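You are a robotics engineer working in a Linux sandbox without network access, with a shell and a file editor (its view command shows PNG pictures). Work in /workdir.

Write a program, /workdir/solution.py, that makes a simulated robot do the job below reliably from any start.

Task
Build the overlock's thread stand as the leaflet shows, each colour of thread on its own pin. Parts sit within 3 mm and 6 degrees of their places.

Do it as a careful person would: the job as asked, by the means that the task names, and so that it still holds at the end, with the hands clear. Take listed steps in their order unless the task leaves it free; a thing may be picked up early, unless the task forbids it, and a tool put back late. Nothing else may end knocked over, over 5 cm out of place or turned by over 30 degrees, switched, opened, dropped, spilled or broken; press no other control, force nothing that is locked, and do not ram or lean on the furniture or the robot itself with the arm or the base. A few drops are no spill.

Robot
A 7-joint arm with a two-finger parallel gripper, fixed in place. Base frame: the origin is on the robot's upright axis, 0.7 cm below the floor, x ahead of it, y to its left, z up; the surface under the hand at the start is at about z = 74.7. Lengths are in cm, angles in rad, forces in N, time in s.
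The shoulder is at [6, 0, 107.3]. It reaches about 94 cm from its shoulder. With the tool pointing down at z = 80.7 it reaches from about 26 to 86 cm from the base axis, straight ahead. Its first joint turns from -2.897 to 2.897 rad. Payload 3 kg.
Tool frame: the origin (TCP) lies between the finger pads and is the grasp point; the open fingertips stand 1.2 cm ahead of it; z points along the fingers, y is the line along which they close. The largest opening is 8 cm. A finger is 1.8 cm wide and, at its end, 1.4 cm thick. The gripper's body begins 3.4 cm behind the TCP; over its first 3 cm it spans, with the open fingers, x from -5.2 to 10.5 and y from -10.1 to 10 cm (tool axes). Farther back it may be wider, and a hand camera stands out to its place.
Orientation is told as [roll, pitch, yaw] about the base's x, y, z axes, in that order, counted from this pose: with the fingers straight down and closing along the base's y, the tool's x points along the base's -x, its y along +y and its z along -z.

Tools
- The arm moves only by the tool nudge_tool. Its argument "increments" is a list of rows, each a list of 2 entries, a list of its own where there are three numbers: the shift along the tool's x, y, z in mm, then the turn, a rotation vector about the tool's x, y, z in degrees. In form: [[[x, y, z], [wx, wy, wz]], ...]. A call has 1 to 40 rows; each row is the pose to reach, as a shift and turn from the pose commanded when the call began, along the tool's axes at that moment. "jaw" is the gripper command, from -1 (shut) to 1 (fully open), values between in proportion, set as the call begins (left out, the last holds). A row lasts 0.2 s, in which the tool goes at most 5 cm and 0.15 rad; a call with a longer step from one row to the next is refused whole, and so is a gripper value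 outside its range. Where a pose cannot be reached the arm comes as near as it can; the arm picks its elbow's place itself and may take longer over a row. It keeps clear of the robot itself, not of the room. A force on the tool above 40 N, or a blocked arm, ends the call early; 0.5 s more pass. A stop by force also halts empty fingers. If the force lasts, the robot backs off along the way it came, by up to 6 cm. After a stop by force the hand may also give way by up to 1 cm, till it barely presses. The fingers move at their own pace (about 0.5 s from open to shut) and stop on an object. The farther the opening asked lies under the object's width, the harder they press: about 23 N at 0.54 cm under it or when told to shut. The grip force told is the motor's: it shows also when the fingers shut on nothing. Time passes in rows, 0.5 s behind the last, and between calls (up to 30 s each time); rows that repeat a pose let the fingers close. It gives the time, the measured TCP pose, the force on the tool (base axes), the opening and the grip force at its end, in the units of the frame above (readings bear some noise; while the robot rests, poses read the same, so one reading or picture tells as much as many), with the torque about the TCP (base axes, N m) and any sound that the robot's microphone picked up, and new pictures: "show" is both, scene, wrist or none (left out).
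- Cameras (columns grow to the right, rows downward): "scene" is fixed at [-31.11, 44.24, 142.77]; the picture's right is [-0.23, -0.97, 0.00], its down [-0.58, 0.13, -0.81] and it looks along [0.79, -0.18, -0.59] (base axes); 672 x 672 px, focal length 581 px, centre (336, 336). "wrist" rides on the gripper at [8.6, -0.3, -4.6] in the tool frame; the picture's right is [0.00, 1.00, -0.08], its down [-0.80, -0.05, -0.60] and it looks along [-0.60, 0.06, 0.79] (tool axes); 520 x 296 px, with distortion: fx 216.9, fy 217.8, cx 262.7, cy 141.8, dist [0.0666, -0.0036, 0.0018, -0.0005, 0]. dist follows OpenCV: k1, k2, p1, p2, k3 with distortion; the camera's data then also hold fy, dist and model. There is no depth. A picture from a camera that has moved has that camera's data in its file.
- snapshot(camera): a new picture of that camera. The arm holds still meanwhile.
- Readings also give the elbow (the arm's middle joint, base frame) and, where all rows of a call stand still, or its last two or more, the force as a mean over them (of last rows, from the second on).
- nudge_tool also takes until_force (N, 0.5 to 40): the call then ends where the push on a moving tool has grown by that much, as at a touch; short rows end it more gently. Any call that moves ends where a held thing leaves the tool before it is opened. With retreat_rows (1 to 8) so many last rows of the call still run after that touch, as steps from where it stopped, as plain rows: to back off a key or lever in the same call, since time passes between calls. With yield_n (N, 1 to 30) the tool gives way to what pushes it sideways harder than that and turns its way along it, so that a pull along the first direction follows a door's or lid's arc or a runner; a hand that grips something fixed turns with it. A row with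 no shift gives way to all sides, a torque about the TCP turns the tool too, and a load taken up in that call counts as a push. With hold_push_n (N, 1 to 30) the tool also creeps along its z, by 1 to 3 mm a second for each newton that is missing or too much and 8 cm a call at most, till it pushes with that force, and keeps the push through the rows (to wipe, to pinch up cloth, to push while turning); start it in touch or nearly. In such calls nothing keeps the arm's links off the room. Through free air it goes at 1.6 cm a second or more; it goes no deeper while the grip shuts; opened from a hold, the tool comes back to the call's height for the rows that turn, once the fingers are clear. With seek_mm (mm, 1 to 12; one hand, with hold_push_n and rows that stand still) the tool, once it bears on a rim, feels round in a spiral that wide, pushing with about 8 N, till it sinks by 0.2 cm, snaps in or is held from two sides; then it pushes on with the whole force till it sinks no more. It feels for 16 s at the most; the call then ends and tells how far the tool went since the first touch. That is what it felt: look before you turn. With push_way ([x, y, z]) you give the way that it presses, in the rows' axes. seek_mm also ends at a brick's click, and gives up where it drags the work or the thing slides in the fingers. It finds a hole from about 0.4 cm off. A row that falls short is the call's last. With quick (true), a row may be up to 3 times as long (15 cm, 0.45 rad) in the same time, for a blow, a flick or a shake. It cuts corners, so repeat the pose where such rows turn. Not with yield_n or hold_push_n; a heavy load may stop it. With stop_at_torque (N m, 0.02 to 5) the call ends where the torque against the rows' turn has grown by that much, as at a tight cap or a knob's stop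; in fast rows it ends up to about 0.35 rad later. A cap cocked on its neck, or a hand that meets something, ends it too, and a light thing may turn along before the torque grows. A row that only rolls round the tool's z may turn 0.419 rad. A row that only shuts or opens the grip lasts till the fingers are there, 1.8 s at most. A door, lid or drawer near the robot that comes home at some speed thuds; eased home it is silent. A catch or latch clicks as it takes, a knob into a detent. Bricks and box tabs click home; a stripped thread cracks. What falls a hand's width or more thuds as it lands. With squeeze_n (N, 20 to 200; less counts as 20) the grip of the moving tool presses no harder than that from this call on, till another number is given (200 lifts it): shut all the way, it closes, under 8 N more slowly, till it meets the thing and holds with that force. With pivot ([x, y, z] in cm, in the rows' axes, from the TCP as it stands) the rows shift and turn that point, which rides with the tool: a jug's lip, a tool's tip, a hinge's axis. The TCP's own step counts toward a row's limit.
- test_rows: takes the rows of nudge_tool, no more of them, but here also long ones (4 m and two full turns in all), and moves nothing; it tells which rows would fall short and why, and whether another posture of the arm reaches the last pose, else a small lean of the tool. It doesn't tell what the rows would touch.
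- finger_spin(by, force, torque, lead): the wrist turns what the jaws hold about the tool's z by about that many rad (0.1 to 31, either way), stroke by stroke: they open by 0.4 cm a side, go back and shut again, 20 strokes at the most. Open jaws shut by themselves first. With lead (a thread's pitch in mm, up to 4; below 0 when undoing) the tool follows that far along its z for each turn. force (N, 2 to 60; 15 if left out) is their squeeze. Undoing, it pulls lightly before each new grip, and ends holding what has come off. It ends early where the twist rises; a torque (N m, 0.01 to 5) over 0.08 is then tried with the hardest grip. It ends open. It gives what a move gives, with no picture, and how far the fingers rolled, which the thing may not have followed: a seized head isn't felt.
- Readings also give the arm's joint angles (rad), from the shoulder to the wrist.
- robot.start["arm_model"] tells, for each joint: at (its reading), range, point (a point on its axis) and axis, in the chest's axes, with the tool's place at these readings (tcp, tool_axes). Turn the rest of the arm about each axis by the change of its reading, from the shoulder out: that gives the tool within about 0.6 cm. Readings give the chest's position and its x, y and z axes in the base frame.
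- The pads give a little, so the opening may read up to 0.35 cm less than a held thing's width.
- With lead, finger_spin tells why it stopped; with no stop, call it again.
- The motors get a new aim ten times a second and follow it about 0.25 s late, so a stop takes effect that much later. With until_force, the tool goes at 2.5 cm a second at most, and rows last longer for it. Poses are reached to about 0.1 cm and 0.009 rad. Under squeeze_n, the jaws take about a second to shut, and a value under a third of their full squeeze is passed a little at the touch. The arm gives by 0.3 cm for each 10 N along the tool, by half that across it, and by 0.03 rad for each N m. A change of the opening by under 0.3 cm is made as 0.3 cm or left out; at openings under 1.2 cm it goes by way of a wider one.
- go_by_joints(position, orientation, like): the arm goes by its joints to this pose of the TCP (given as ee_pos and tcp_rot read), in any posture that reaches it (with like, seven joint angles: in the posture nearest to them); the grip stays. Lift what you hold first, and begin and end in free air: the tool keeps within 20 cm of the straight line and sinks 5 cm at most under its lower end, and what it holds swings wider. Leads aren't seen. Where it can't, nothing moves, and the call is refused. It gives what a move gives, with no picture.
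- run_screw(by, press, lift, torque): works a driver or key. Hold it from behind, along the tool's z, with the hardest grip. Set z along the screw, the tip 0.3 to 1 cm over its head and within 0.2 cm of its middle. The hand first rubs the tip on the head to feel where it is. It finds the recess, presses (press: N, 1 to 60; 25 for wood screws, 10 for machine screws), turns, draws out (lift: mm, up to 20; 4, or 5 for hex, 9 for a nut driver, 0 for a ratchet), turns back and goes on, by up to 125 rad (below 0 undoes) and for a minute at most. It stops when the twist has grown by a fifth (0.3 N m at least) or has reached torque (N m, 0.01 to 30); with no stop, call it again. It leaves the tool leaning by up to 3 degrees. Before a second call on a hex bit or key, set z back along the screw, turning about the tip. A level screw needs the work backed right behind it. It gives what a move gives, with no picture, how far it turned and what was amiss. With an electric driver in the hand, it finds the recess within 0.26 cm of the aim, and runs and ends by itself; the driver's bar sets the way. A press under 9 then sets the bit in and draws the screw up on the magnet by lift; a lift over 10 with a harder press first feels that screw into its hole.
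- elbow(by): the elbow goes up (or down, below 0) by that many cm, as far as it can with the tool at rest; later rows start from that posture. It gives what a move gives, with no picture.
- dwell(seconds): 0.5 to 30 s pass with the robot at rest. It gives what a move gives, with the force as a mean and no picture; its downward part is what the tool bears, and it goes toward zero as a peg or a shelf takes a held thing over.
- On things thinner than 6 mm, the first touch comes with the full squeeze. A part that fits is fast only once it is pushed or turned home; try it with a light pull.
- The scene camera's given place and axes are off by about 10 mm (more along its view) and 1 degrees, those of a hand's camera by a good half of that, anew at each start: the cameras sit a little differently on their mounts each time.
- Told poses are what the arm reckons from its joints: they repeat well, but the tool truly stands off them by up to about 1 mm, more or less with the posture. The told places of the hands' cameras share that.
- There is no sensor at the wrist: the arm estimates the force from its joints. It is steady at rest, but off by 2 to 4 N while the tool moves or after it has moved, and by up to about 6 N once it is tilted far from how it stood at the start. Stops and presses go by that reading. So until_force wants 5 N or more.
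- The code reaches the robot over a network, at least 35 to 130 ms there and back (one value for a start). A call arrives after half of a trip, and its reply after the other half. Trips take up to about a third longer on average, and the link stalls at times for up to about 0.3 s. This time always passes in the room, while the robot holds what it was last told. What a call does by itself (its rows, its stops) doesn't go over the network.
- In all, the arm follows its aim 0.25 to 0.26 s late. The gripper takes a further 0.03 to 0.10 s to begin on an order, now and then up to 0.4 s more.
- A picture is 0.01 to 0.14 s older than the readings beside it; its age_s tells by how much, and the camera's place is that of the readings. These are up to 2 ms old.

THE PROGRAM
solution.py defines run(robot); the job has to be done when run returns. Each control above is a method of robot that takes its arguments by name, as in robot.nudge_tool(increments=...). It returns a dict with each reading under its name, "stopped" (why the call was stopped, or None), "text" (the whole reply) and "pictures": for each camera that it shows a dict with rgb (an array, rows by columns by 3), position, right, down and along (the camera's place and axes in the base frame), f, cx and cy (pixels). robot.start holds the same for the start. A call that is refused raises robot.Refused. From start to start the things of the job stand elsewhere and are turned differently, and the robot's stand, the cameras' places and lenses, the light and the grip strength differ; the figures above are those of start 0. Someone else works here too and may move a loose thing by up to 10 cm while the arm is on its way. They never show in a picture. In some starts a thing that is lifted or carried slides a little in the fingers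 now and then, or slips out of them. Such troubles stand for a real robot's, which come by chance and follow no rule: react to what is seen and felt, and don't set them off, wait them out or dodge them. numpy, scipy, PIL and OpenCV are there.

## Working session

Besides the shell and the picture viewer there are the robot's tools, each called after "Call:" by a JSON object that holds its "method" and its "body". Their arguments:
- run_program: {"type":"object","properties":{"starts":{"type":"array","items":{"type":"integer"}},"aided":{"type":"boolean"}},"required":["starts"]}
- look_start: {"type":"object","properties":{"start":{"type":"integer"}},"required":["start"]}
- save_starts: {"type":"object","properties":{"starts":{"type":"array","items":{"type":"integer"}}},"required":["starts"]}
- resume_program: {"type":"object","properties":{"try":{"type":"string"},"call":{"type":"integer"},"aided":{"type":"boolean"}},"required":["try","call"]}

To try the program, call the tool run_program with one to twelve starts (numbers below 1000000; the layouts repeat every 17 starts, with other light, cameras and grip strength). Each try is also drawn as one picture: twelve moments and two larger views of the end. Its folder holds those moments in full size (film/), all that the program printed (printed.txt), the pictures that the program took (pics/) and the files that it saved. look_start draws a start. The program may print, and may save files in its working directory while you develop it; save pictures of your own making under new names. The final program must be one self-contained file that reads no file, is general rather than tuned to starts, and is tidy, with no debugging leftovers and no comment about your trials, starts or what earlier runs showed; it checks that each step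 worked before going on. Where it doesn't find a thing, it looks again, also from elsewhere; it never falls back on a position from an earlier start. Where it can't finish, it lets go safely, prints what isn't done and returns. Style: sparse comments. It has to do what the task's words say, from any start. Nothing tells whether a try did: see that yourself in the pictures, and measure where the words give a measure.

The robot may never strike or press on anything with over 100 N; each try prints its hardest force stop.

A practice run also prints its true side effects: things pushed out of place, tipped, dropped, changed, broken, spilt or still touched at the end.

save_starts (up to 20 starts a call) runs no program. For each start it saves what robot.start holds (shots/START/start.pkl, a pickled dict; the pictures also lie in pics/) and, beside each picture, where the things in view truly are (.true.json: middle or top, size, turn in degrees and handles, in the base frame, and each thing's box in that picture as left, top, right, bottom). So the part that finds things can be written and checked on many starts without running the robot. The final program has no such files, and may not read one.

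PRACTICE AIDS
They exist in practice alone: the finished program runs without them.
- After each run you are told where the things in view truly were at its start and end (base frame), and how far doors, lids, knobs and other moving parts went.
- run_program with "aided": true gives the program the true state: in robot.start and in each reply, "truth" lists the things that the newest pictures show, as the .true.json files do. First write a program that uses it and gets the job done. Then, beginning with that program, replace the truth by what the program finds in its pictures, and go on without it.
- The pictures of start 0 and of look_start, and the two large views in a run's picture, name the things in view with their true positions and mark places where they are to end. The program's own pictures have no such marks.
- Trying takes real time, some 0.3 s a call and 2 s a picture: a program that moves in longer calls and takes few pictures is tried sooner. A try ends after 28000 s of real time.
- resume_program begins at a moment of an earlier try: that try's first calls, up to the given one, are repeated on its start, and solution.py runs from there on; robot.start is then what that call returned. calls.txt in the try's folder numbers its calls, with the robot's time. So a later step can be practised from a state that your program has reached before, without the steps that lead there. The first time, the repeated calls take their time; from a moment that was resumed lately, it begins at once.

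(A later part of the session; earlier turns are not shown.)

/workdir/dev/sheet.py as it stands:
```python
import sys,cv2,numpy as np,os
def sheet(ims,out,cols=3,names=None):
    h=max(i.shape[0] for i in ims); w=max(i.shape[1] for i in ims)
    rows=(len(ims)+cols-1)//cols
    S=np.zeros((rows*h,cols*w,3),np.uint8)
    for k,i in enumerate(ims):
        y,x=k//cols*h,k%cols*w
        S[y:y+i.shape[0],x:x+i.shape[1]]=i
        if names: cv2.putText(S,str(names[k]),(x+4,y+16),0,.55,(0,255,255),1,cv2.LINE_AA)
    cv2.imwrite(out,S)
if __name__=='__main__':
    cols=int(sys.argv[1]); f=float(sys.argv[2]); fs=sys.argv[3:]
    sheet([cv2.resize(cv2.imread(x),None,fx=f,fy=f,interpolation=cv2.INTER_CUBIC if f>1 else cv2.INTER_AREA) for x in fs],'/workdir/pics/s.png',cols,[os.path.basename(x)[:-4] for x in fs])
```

View /workdir/pics/s.png

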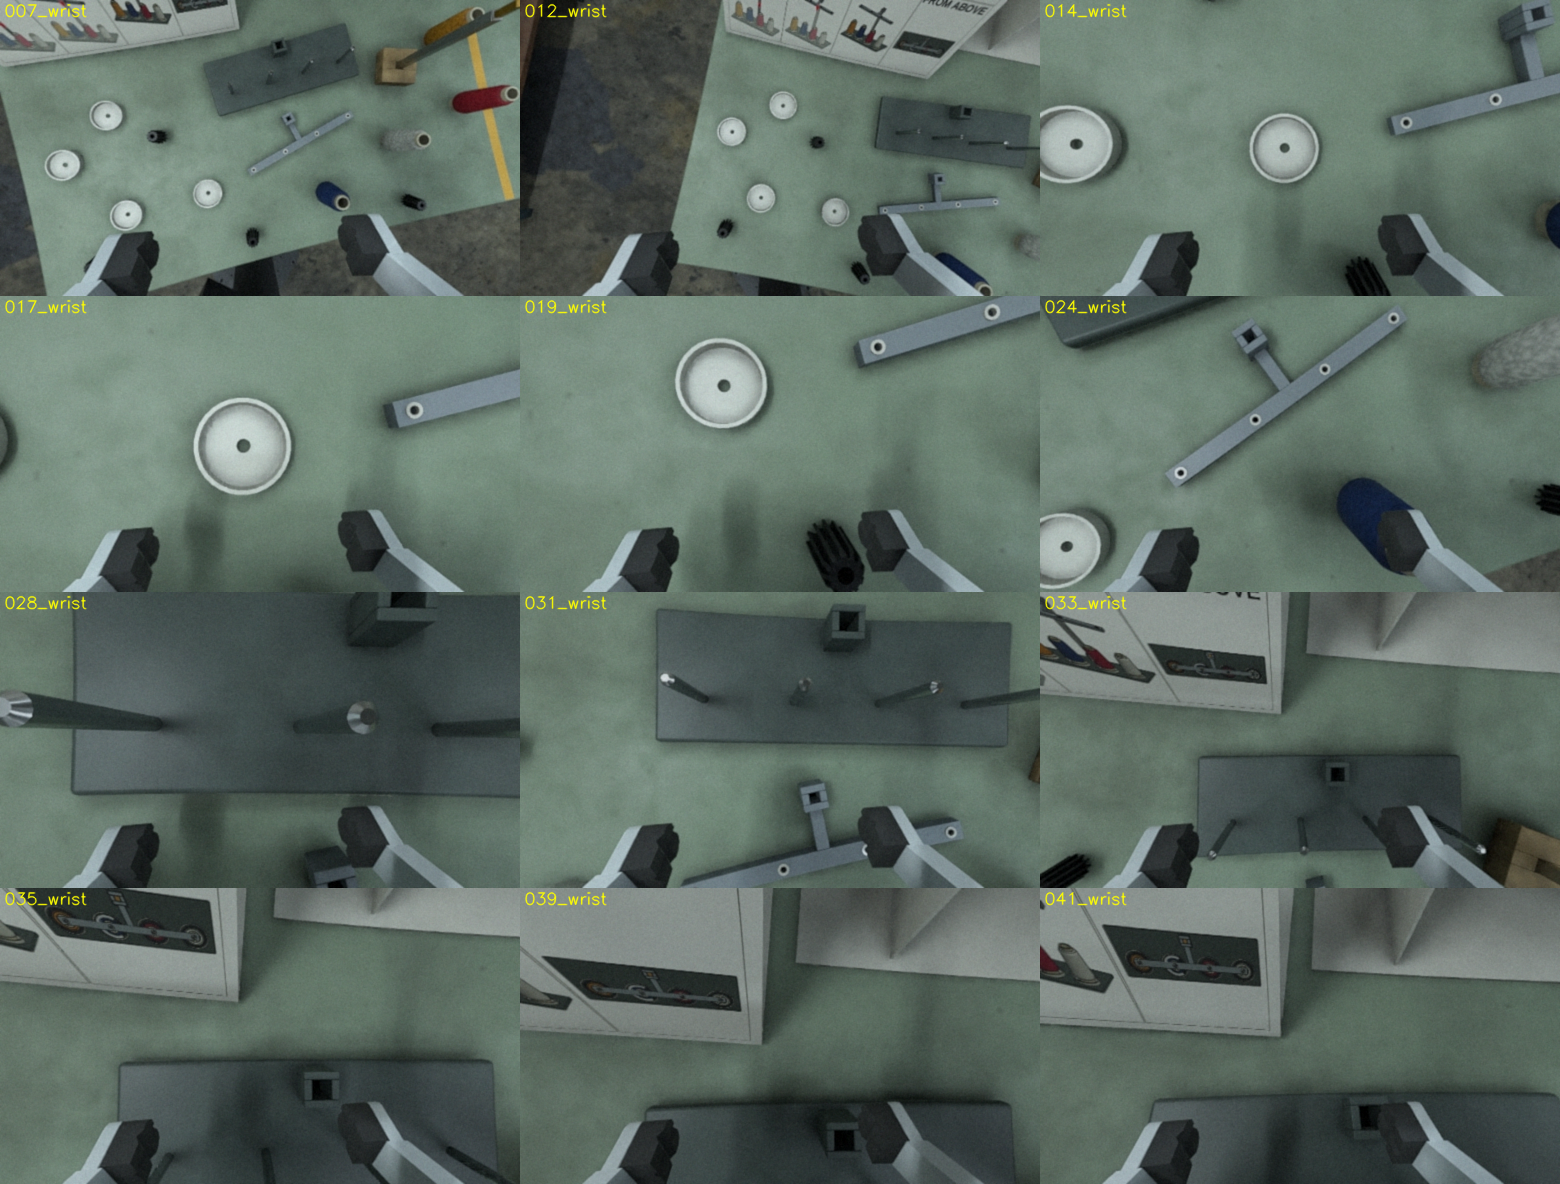

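```bash
cd /workdir; cat > tmp3.py <<'E'
import pickle,json,cv2,numpy as np,sys
sys.path.insert(0,'dev')
from sheet import sheet
from scipy.spatial.transform import Rotation as Rot
ims=[]
for i in (19,3,16,9,8,2):
    s=pickle.load(open(f'shots/{i}/start.pkl','rb')); c=s['pictures']['scene']
    R=Rot.from_euler('xyz',s['tcp_rot']).as_matrix()@np.diag([-1.,1,-1]); p=np.array(s['ee_pos'])
    def pr(x):
        d=p+R@np.array(x,float)-c['position']; return np.array([c['cx']+c['f']*(d@c['right'])/(d@c['along']),c['cy']+c['f']*(d@c['down'])/(d@c['along'])])
    o=pr([2,0,-7]); k=520/(c['f']*30/np.linalg.norm(p-c['position']))
    M=np.array([[k,0,260-k*o[0]],[0,k,260-k*o[1]]])
    im=cv2.warpAffine(c['rgb'][...,::-1].copy(),M,(520,520),flags=cv2.INTER_CUBIC)
    def ln(a,b,col): cv2.line(im,tuple((M@np.r_[pr(a),1]).astype(int)),tuple((M@np.r_[pr(b),1]).astype(int)),col,1,cv2.LINE_AA)
    ln([0,0,1.2],[0,0,-20],(0,255,255)); ln([-5.2,0,-3.4],[10.5,0,-3.4],(0,255,0)); ln([-5.2,0,-6.4],[10.5,0,-6.4],(0,255,0)); ln([-5.2,0,-10],[10.5,0,-10],(255,0,0)); ln([0,-10,-3.4],[0,10,-3.4],(0,0,255))
    ims.append(im)
sheet(ims,'pics/s.png',3,(19,3,16,9,8,2))
E
python tmp3.py
```

```text
(no output)
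```

View /workdir/pics/s.png

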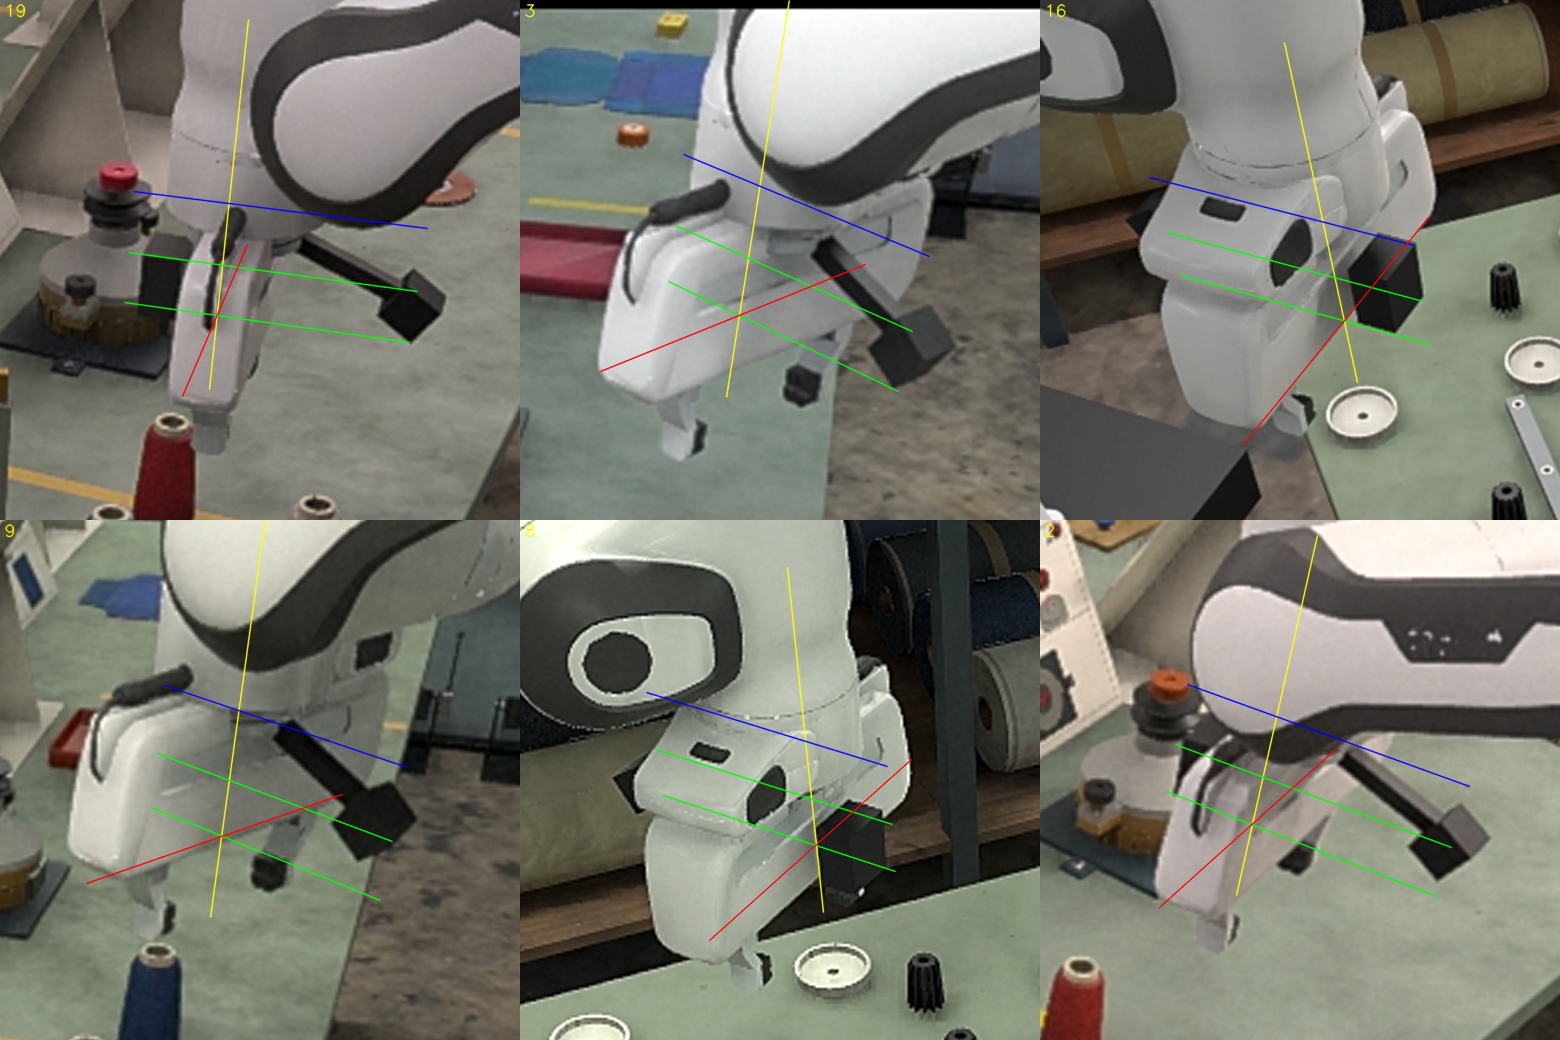

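```bash
cd /workdir
cat > src/a_head.py <<'E'
"""Builds the overlock's thread stand as its leaflet shows. Lengths are in cm, angles in rad."""
import itertools

import cv2
import numpy as np
from scipy import ndimage
from scipy.spatial.transform import Rotation

UP = np.array([0.0, 0.0, 1.0])


class Trouble(Exception):
    """A step did not work."""


# ---------------------------------------------------------------- poses

def unit(v):
    return v / (np.linalg.norm(v, axis=-1, keepdims=True) + 1e-12)


def wrap(angle, period=2 * np.pi):
    return (angle + period / 2) % period - period / 2


def rigid(shift=(0, 0, 0), turn=(0, 0, 0)):
    pose = np.eye(4)
    pose[:3, :3] = cv2.Rodrigues(np.array(turn, float))[0]
    pose[:3, 3] = shift
    return pose


def upright(position, yaw=0.0):
    return rigid(position, (0, 0, yaw))


def inverse(pose):
    return np.linalg.inv(pose)


def carry(pose, points):
    return np.asarray(points, float) @ pose[:3, :3].T + pose[:3, 3]


def shifted(pose, shift):
    pose = pose.copy()
    pose[..., :3, 3] += shift
    return pose


def yaw_of(pose):
    return np.arctan2(pose[..., 1, 0], pose[..., 0, 0])


def turn_between(a, b):
    """The rotation vector, in base axes, that takes pose a to pose b."""
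    return Rotation.from_matrix(b[..., :3, :3] @ np.swapaxes(a[..., :3, :3], -1, -2)).as_rotvec()


def blend(a, b, share):
    pose = rigid(turn=turn_between(a, b) * share) @ a
    pose[:3, 3] = a[:3, 3] + share * (b[:3, 3] - a[:3, 3])
    return pose


def tool_pose(position, heading, tilt=0.0):
    """The camera's side faces the heading, and the fingers lean that way by the tilt."""
    return upright(position, heading) @ rigid(turn=(0, -tilt, 0)) @ np.diag([1.0, -1, -1, 1])

E
cat > src/b_chain.py <<'E'

# ---------------------------------------------------------------- the arm

class Chain:
    """Kinematics for many postures at once."""

    def __init__(self, start):
        model = start["arm_model"]
        chest = np.eye(4)
        chest[:3, :3], chest[:3, 3] = np.transpose(start["chest axes"]), start["chest position"]
        self.at = np.array(model["at"])
        self.low, self.high = np.transpose(model["range"])
        self.points = carry(chest, model["point"])
        self.axes = unit(np.array(model["axis"]) @ chest[:3, :3].T)
        turn = Rotation.from_matrix(np.transpose(model["tool_axes"])).as_rotvec()
        self.tool = chest @ rigid(model["tcp"], turn)
        self.shoulder = self.points[1]
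        self.skews = np.cross(np.eye(3), self.axes[:, None])

    def forward(self, q):
        """The tool's poses, and the joints' points and axes."""
        pose = np.tile(np.eye(4), (len(q), 1, 1))
        points, axes = np.empty((2, len(q), 7, 3))
        for i, (point, axis, skew) in enumerate(zip(self.points, self.axes, self.skews)):
            points[:, i] = pose[:, :3, :3] @ point + pose[:, :3, 3]
            axes[:, i] = pose[:, :3, :3] @ axis
            angle = (q[:, i] - self.at[i])[:, None, None]
            step = np.tile(np.eye(4), (len(q), 1, 1))
            step[:, :3, :3] += np.sin(angle) * skew + (1 - np.cos(angle)) * (skew @ skew)
            step[:, :3, 3] = point - step[:, :3, :3] @ point
            pose = pose @ step
        return pose @ self.tool, points, axes

    def cramp(self, q):
        """How far each joint is into the last stretch of its range, with a sign."""
        return np.maximum(q - self.high + 0.45, 0) - np.maximum(self.low + 0.45 - q, 0)

    def strain(self, q):
        return 0.5 * q[:, 2] ** 2 + 0.1 * q[:, 4] ** 2 + 6 * (self.cramp(q) ** 2).sum(1)

    def solve(self, q, goals, steps=8, easing=0):
        """Postures for the goals and which of them get there; the first steps also ease them."""
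        q = np.array(q, float)
        for step in range(steps + easing + 1):
            pose, points, axes = self.forward(q)
            error = np.hstack([(goals[:, :3, 3] - pose[:, :3, 3]) / 50, turn_between(pose, goals)])
            if step == steps + easing:
                break
            jac = np.concatenate([np.cross(axes, pose[:, None, :3, 3] - points) / 50, axes], 2)
            wish = np.zeros_like(q)
            if step < easing:
                wish = -0.9 * self.cramp(q) - q * [0, 0, 0.25, 0, 0.05, 0, 0]
            rest = error - np.einsum("nj,njk->nk", wish, jac)
            gram = jac.transpose(0, 2, 1) @ jac + 2e-4 * np.eye(6)
            move = wish + (jac @ np.linalg.solve(gram, rest[..., None]))[..., 0]
            move /= np.maximum(1, np.abs(move).max(1, keepdims=True) / 0.35)
            q = np.clip(q + move, self.low + 0.06, self.high - 0.06)
            q[:, 3] = np.maximum(q[:, 3], 0.6)
        return q, np.abs(error).max(1) < 1e-3

    def postures(self, goals):
        """An easy, elbow-up posture for each goal, and its strain (infinite if there is none)."""
        bearing = np.arctan2(*(goals[:, 1::-1, 3] - self.shoulder[1::-1]).T)
        middle = (self.low[6] + self.high[6]) / 2
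        heading = np.arctan2(goals[:, 0, 1], -goals[:, 1, 1])
        seeds = np.tile([0, 0.4, 0, 1.8, 0, 0.8, 0], (len(goals), 1))
        seeds[:, 0] = bearing
        seeds[:, 6] = middle + wrap(bearing - heading - np.pi - middle)
        q, reached = self.solve(seeds, goals, easing=22)
        return q, np.where(reached, self.strain(q), np.inf)

E
cat > dev/collect1.py <<'E'
import pickle,time
def run(robot):
    ch=Chain(robot.start); log=[('start',robot.start)]
    truth={}
    def note(o):
        for t in o.get('truth',[]): truth[(t['name'],round(t['centre'][0]/3),round(t['centre'][1]/3))]=t
    note(robot.start)
    last=[robot.start]
    def go(pose,tag=None):
        q,s=ch.postures(pose[None])
        if not np.isfinite(s[0]): print('no ik',tag); return False
        rot=Rotation.from_matrix(pose[:3,:3]@np.diag([-1.,1,-1])).as_euler('xyz')
        try: o=robot.go_by_joints(position=pose[:3,3].tolist(),orientation=rot.tolist(),like=q[0].tolist())
        except robot.Refused as e: print('refused',tag,e); return False
        print(tag,'dq',np.abs(q[0]-last[0]['joint angles']).max().round(2),'dt',round(o['time']-last[0]['time'],1),np.round(o['ee_pos']-pose[:3,3],2),np.round(o['joint angles']-q[0],2),o['stopped'])
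        last[0]=o
        if tag:
            o2=robot.nudge_tool(increments=[[[0,0,0],[0,0,0]]],show='wrist'); note(o2); log.append((tag,o2)); last[0]=o2
            print('   then',np.round(np.array(o2['ee_pos'])-o['ee_pos'],2),np.round(np.array(o2['tcp_rot'])-o['tcp_rot'],3))
        return True
    def polar(r,b,z): return np.array([6+r*np.cos(b),r*np.sin(b),z])
    rad=np.radians
    p=np.array(robot.start['ee_pos']); b0=np.arctan2(p[1],p[0]-6)
    go(tool_pose([p[0],p[1],112],np.pi))
    if b0>0.6: go(tool_pose(polar(48,0.4,112),0.4+np.pi,rad(15)))
    for b in rad([-20,10,40,70,95]): go(tool_pose(polar(48,b,112),b+np.pi,rad(15)),'sweep')
    T=lambda n:[t for k,t in truth.items() if k[0]==n]
    base=T('thread stand base')[0]; c=np.array(base['centre']); b=np.arctan2(c[1],c[0]-6); z0=base['foot_top_z'][0]
    go(tool_pose(polar(58,b+.4,110),b+.4+np.pi,rad(35)),'cal')
    go(tool_pose(polar(62,b+.2,108),b-np.pi/2,rad(10)),'cal')
    go(tool_pose(polar(62,b+.1,108),b,rad(25)),'cal')
    go(tool_pose(polar(68,b-.3,108),b-.4,rad(30)),'cal')
    go(tool_pose(polar(60,b-.2,108),b-np.pi/2-.3,rad(0)),'cal')
    go(tool_pose(polar(58,b-.4,110),b-.4+np.pi,rad(35)),'cal')
    go(tool_pose(polar(60,b,108),b+np.pi/2+.2,rad(10)),'cal')
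    tall=[t for k,t in truth.items() if k[0] in('square mast',)]
    def close(t,tag,hs,height):
        c=np.array(t['centre']); b=np.arctan2(c[1],c[0]-6)
        for h in hs:
            pose=tool_pose([c[0],c[1],height],b+h)
            ok=True
            for m in tall:
                if m is t: continue
                l=carry(inverse(pose),m['centre'])
                if -9<l[0]<14 and abs(l[1])<14 and height<m['foot_top_z'][1]+2: ok=False
            if not ok or not np.isfinite(ch.postures(pose[None])[1][0]): continue
            hi=pose.copy(); hi[2,3]=max(104,height)
            if go(hi):
                go(pose,tag); go(hi)
    near=lambda n:sorted(T(n),key=lambda t:abs(np.hypot(t['centre'][0]-6,t['centre'][1])-52))
    for t in near('cone dish')[:2]: close(t,'dish',[np.pi,-1.5],z0+12.5)
    for t in near('cone adapter')[:2]: close(t,'adapter',[np.pi,-1.5],z0+12.5)
    for t in near('overlock cone')[:3]: close(t,'cone',[np.pi,-1.5],z0+14)
    close(T('thread guide arm')[0],'arm',[np.pi,-1.5,0],z0+13)
    close(base,'base',[np.pi,np.pi+.4,np.pi-.4],z0+14)
    m=T('square mast')[0]; close(m,'mast',[np.pi,np.pi+.8,-1.5],m['foot_top_z'][1]+4)
    pickle.dump(log,open('log.pkl','wb'))
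E
cat src/a_head.py src/b_chain.py dev/collect1.py > solution.py
```

```text
(no output)
```

Call:
{"method": "run_program", "body": {"starts": [0], "aided": true}}

```text
start 0: the program ran to its end; ended at 182 s after 114 calls; force stops 0; side effects: none; picture: runs/004_start0/film.png
truly, at the start (base frame, cm): thread stand base middle [63.0, 27.9, 78.6], turned -46.0 degrees; cone dish middle [34.7, 29.8, 75.2], turned 115.0 degrees; cone adapter middle [16.3, 41.1, 76.6], turned -134.0 degrees; overlock cone middle [82.5, 3.6, 79.2], turned 83.0 degrees; cone dish middle [28.4, 55.0, 75.2], turned -166.0 degrees; cone adapter middle [51.5, -7.1, 76.6], turned 103.0 degrees; overlock cone middle [45.3, 9.0, 79.2], turned -38.0 degrees; cone dish middle [39.5, 52.9, 75.2], turned 40.0 degrees; cone adapter middle [31.3, 18.3, 76.6], turned -42.0 degrees; overlock cone middle [73.9, -7.5, 79.2], turned -157.0 degrees; cone dish middle [24.8, 41.2, 75.2], turned 122.0 degrees; cone adapter middle [40.3, 42.9, 76.6], turned 16.0 degrees; overlock cone middle [60.7, 1.7, 79.2], turned -70.0 degrees; square mast middle [73.8, 8.0, 85.4], turned 31.0 degrees; thread guide arm middle [53.4, 20.3, 75.6], turned -33.0 degrees; leaflet middle [60.1, 61.1, 87.8], turned -50.0 degrees
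truly, at the end (base frame, cm): thread stand base middle [63.0, 27.9, 78.6], turned -46.0 degrees; cone dish middle [34.7, 29.8, 75.2], turned 115.0 degrees; cone adapter middle [16.3, 41.1, 76.6], turned -134.0 degrees; overlock cone middle [82.5, 3.6, 79.2], turned 83.0 degrees; cone dish middle [28.4, 55.0, 75.2], turned -166.0 degrees; cone adapter middle [51.5, -7.1, 76.6], turned 103.0 degrees; overlock cone middle [45.3, 9.0, 79.2], turned -38.0 degrees; cone dish middle [39.5, 52.9, 75.2], turned 40.0 degrees; cone adapter middle [31.3, 18.3, 76.6], turned -42.0 degrees; overlock cone middle [73.9, -7.5, 79.2], turned -157.0 degrees; cone dish middle [24.8, 41.2, 75.2], turned 122.0 degrees; cone adapter middle [40.3, 42.9, 76.6], turned 16.0 degrees; overlock cone middle [60.7, 1.7, 79.2], turned -70.0 degrees; square mast middle [73.8, 8.0, 85.4], turned 31.0 degrees; thread guide arm middle [53.4, 20.3, 75.6], turned -33.0 degrees; mast block middle [73.8, 8.0, 76.0], turned -65.0 degrees
[0.01 0.01 0.02] [ 0.    -0.002  0.   ]
None dq 0.41 dt 1.4 [-0.02  0.01  0.02] [-0.01 -0.    0.01  0.    0.   -0.   -0.  ] None
None dq 1.64 dt 3.1 [0.02 0.01 0.02] [ 0.02 -0.   -0.02  0.    0.   -0.   -0.  ] None
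arm dq 0.41 dt 1.5 [ 0.01 -0.03  0.05] [ 0.01 -0.   -0.01  0.    0.01 -0.   -0.01] None
   then [-0.01 -0.02  0.  ] [0. 0. 0.]
None dq 0.41 dt 1.4 [ 0.01 -0.08  0.02] [-0.01 -0.    0.    0.    0.   -0.   -0.  ] None
None dq 1.5 dt 2.9 [ 0.   -0.05 -0.03] [ 0.02 -0.   -0.03  0.    0.   -0.    0.  ] None
arm dq 0.41 dt 1.4 [-0.01 -0.01  0.04] [ 0.01 -0.   -0.01 -0.    0.01  0.   -0.  ] None
   then [-0.01  0.   -0.05] [0. 0. 0.]
None dq 0.41 dt 1.5 [ 0.   -0.01  0.01] [-0.01 -0.    0.01  0.    0.   -0.    0.  ] None
None dq 3.14 dt 5.1 [ 0.05 -0.01 -0.04] [ 0.  0. -0. -0. -0.  0. -0.] None
base dq 0.32 dt 1.2 [0.01 0.04 0.  ] [-0.    0.    0.   -0.   -0.01  0.    0.  ] None
   then [-0.01  0.   -0.01] [0. 0. 0.]
None dq 0.32 dt 1.3 [ 0.01 -0.01  0.04] [-0.01  0.    0.01 -0.   -0.01  0.    0.  ] None
None dq 0.4 dt 1.4 [0.03 0.   0.03] [-0.05  0.    0.06 -0.   -0.02  0.    0.01] None
base dq 0.32 dt 1.3 [-0.01  0.04  0.06] [-0.01 -0.    0.01 -0.   -0.01  0.    0.01] None
   then [ 0.   -0.01 -0.03] [0. 0. 0.]
None dq 0.32 dt 1.3 [ 0.03 -0.02  0.01] [-0.02  0.    0.02 -0.   -0.01  0.    0.01] None
None dq 0.79 dt 2.0 [-0.01  0.05  0.02] [-0.01  0.    0.01 -0.   -0.01  0.    0.01] None
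base dq 0.32 dt 1.3 [-0.02 -0.02  0.08] [-0.01 -0.    0.01 -0.   -0.01  0.    0.01] None
   then [ 0.02  0.03 -0.11] [0. 0. 0.]
None dq 0.32 dt 1.3 [ 0.    0.01 -0.01] [-0.02 -0.    0.02 -0.   -0.01 -0.    0.01] None
None dq 0.41 dt 1.4 [ 0.06 -0.12 -0.01] [-0.  0.  0. -0.  0.  0. -0.] None
mast dq 0.1 dt 1.0 [0.02 0.   0.06] [-0. -0.  0. -0. -0. -0.  0.] None
   then [-0.02  0.01 -0.04] [0. 0. 0.]
None dq 0.1 dt 1.0 [0.   0.   0.02] [-0. -0.  0.  0. -0. -0.  0.] None
None dq 0.8 dt 1.9 [-0.01 -0.05  0.03] [-0.04  0.    0.05 -0.   -0.02  0.    0.01] None
mast dq 0.1 dt 1.0 [-0.01 -0.01  0.01] [-0.04  0.    0.05 -0.   -0.02  0.    0.02] None
   then [-0.01 -0.01 -0.03] [0.002 0.    0.   ]
None dq 0.1 dt 1.1 [-0.01 -0.06  0.  ] [-0. -0.  0.  0. -0.  0.  0.] None
None dq 0.84 dt 1.9 [ 0.   -0.01  0.  ] [-0.02  0.    0.02 -0.   -0.01  0.    0.  ] None
mast dq 0.11 dt 1.0 [ 0.01 -0.01  0.04] [-0.02  0.    0.02 -0.   -0.01  0.    0.  ] None
   then [-0.02  0.01 -0.05] [0.001 0.    0.   ]
None dq 0.1 dt 1.0 [-0.05 -0.05 -0.02] [-0.02  0.    0.03  0.   -0.01  0.    0.  ] None
```

```bash
cd /workdir; cat > tmp3.py <<'E'
import pickle,json,cv2,numpy as np,sys
sys.path.insert(0,'dev')
from sheet import sheet
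L=pickle.load(open('runs/004_start0/log.pkl','rb'))
print([(i,t) for i,(t,o) in enumerate(L)])
ims=[o['pictures']['wrist']['rgb'][...,::-1] for t,o in L]
sheet(ims[1:13],'pics/s.png',3,list(range(1,13)))
idx=[13,17,18,21,23,25,27,28,30,31,33,34]
sheet([cv2.resize(ims[i][50:250,130:390],None,fx=2,fy=2,interpolation=cv2.INTER_CUBIC) for i in idx if i<len(ims)],'pics/s2.png',3,idx)
E
python tmp3.py; sed -i 's/^import pickle,time/import pickle,time\nprint=lambda *a:None/' dev/collect1.py; cat src/a_head.py src/b_chain.py dev/collect1.py > solution.py
```

```text
[(0, 'start'), (1, 'sweep'), (2, 'sweep'), (3, 'sweep'), (4, 'sweep'), (5, 'sweep'), (6, 'cal'), (7, 'cal'), (8, 'cal'), (9, 'cal'), (10, 'cal'), (11, 'cal'), (12, 'cal'), (13, 'dish'), (14, 'dish'), (15, 'dish'), (16, 'dish'), (17, 'adapter'), (18, 'adapter'), (19, 'adapter'), (20, 'adapter'), (21, 'cone'), (22, 'cone'), (23, 'cone'), (24, 'cone'), (25, 'cone'), (26, 'arm'), (27, 'arm'), (28, 'arm'), (29, 'base'), (30, 'base'), (31, 'base'), (32, 'mast'), (33, 'mast'), (34, 'mast')]
```

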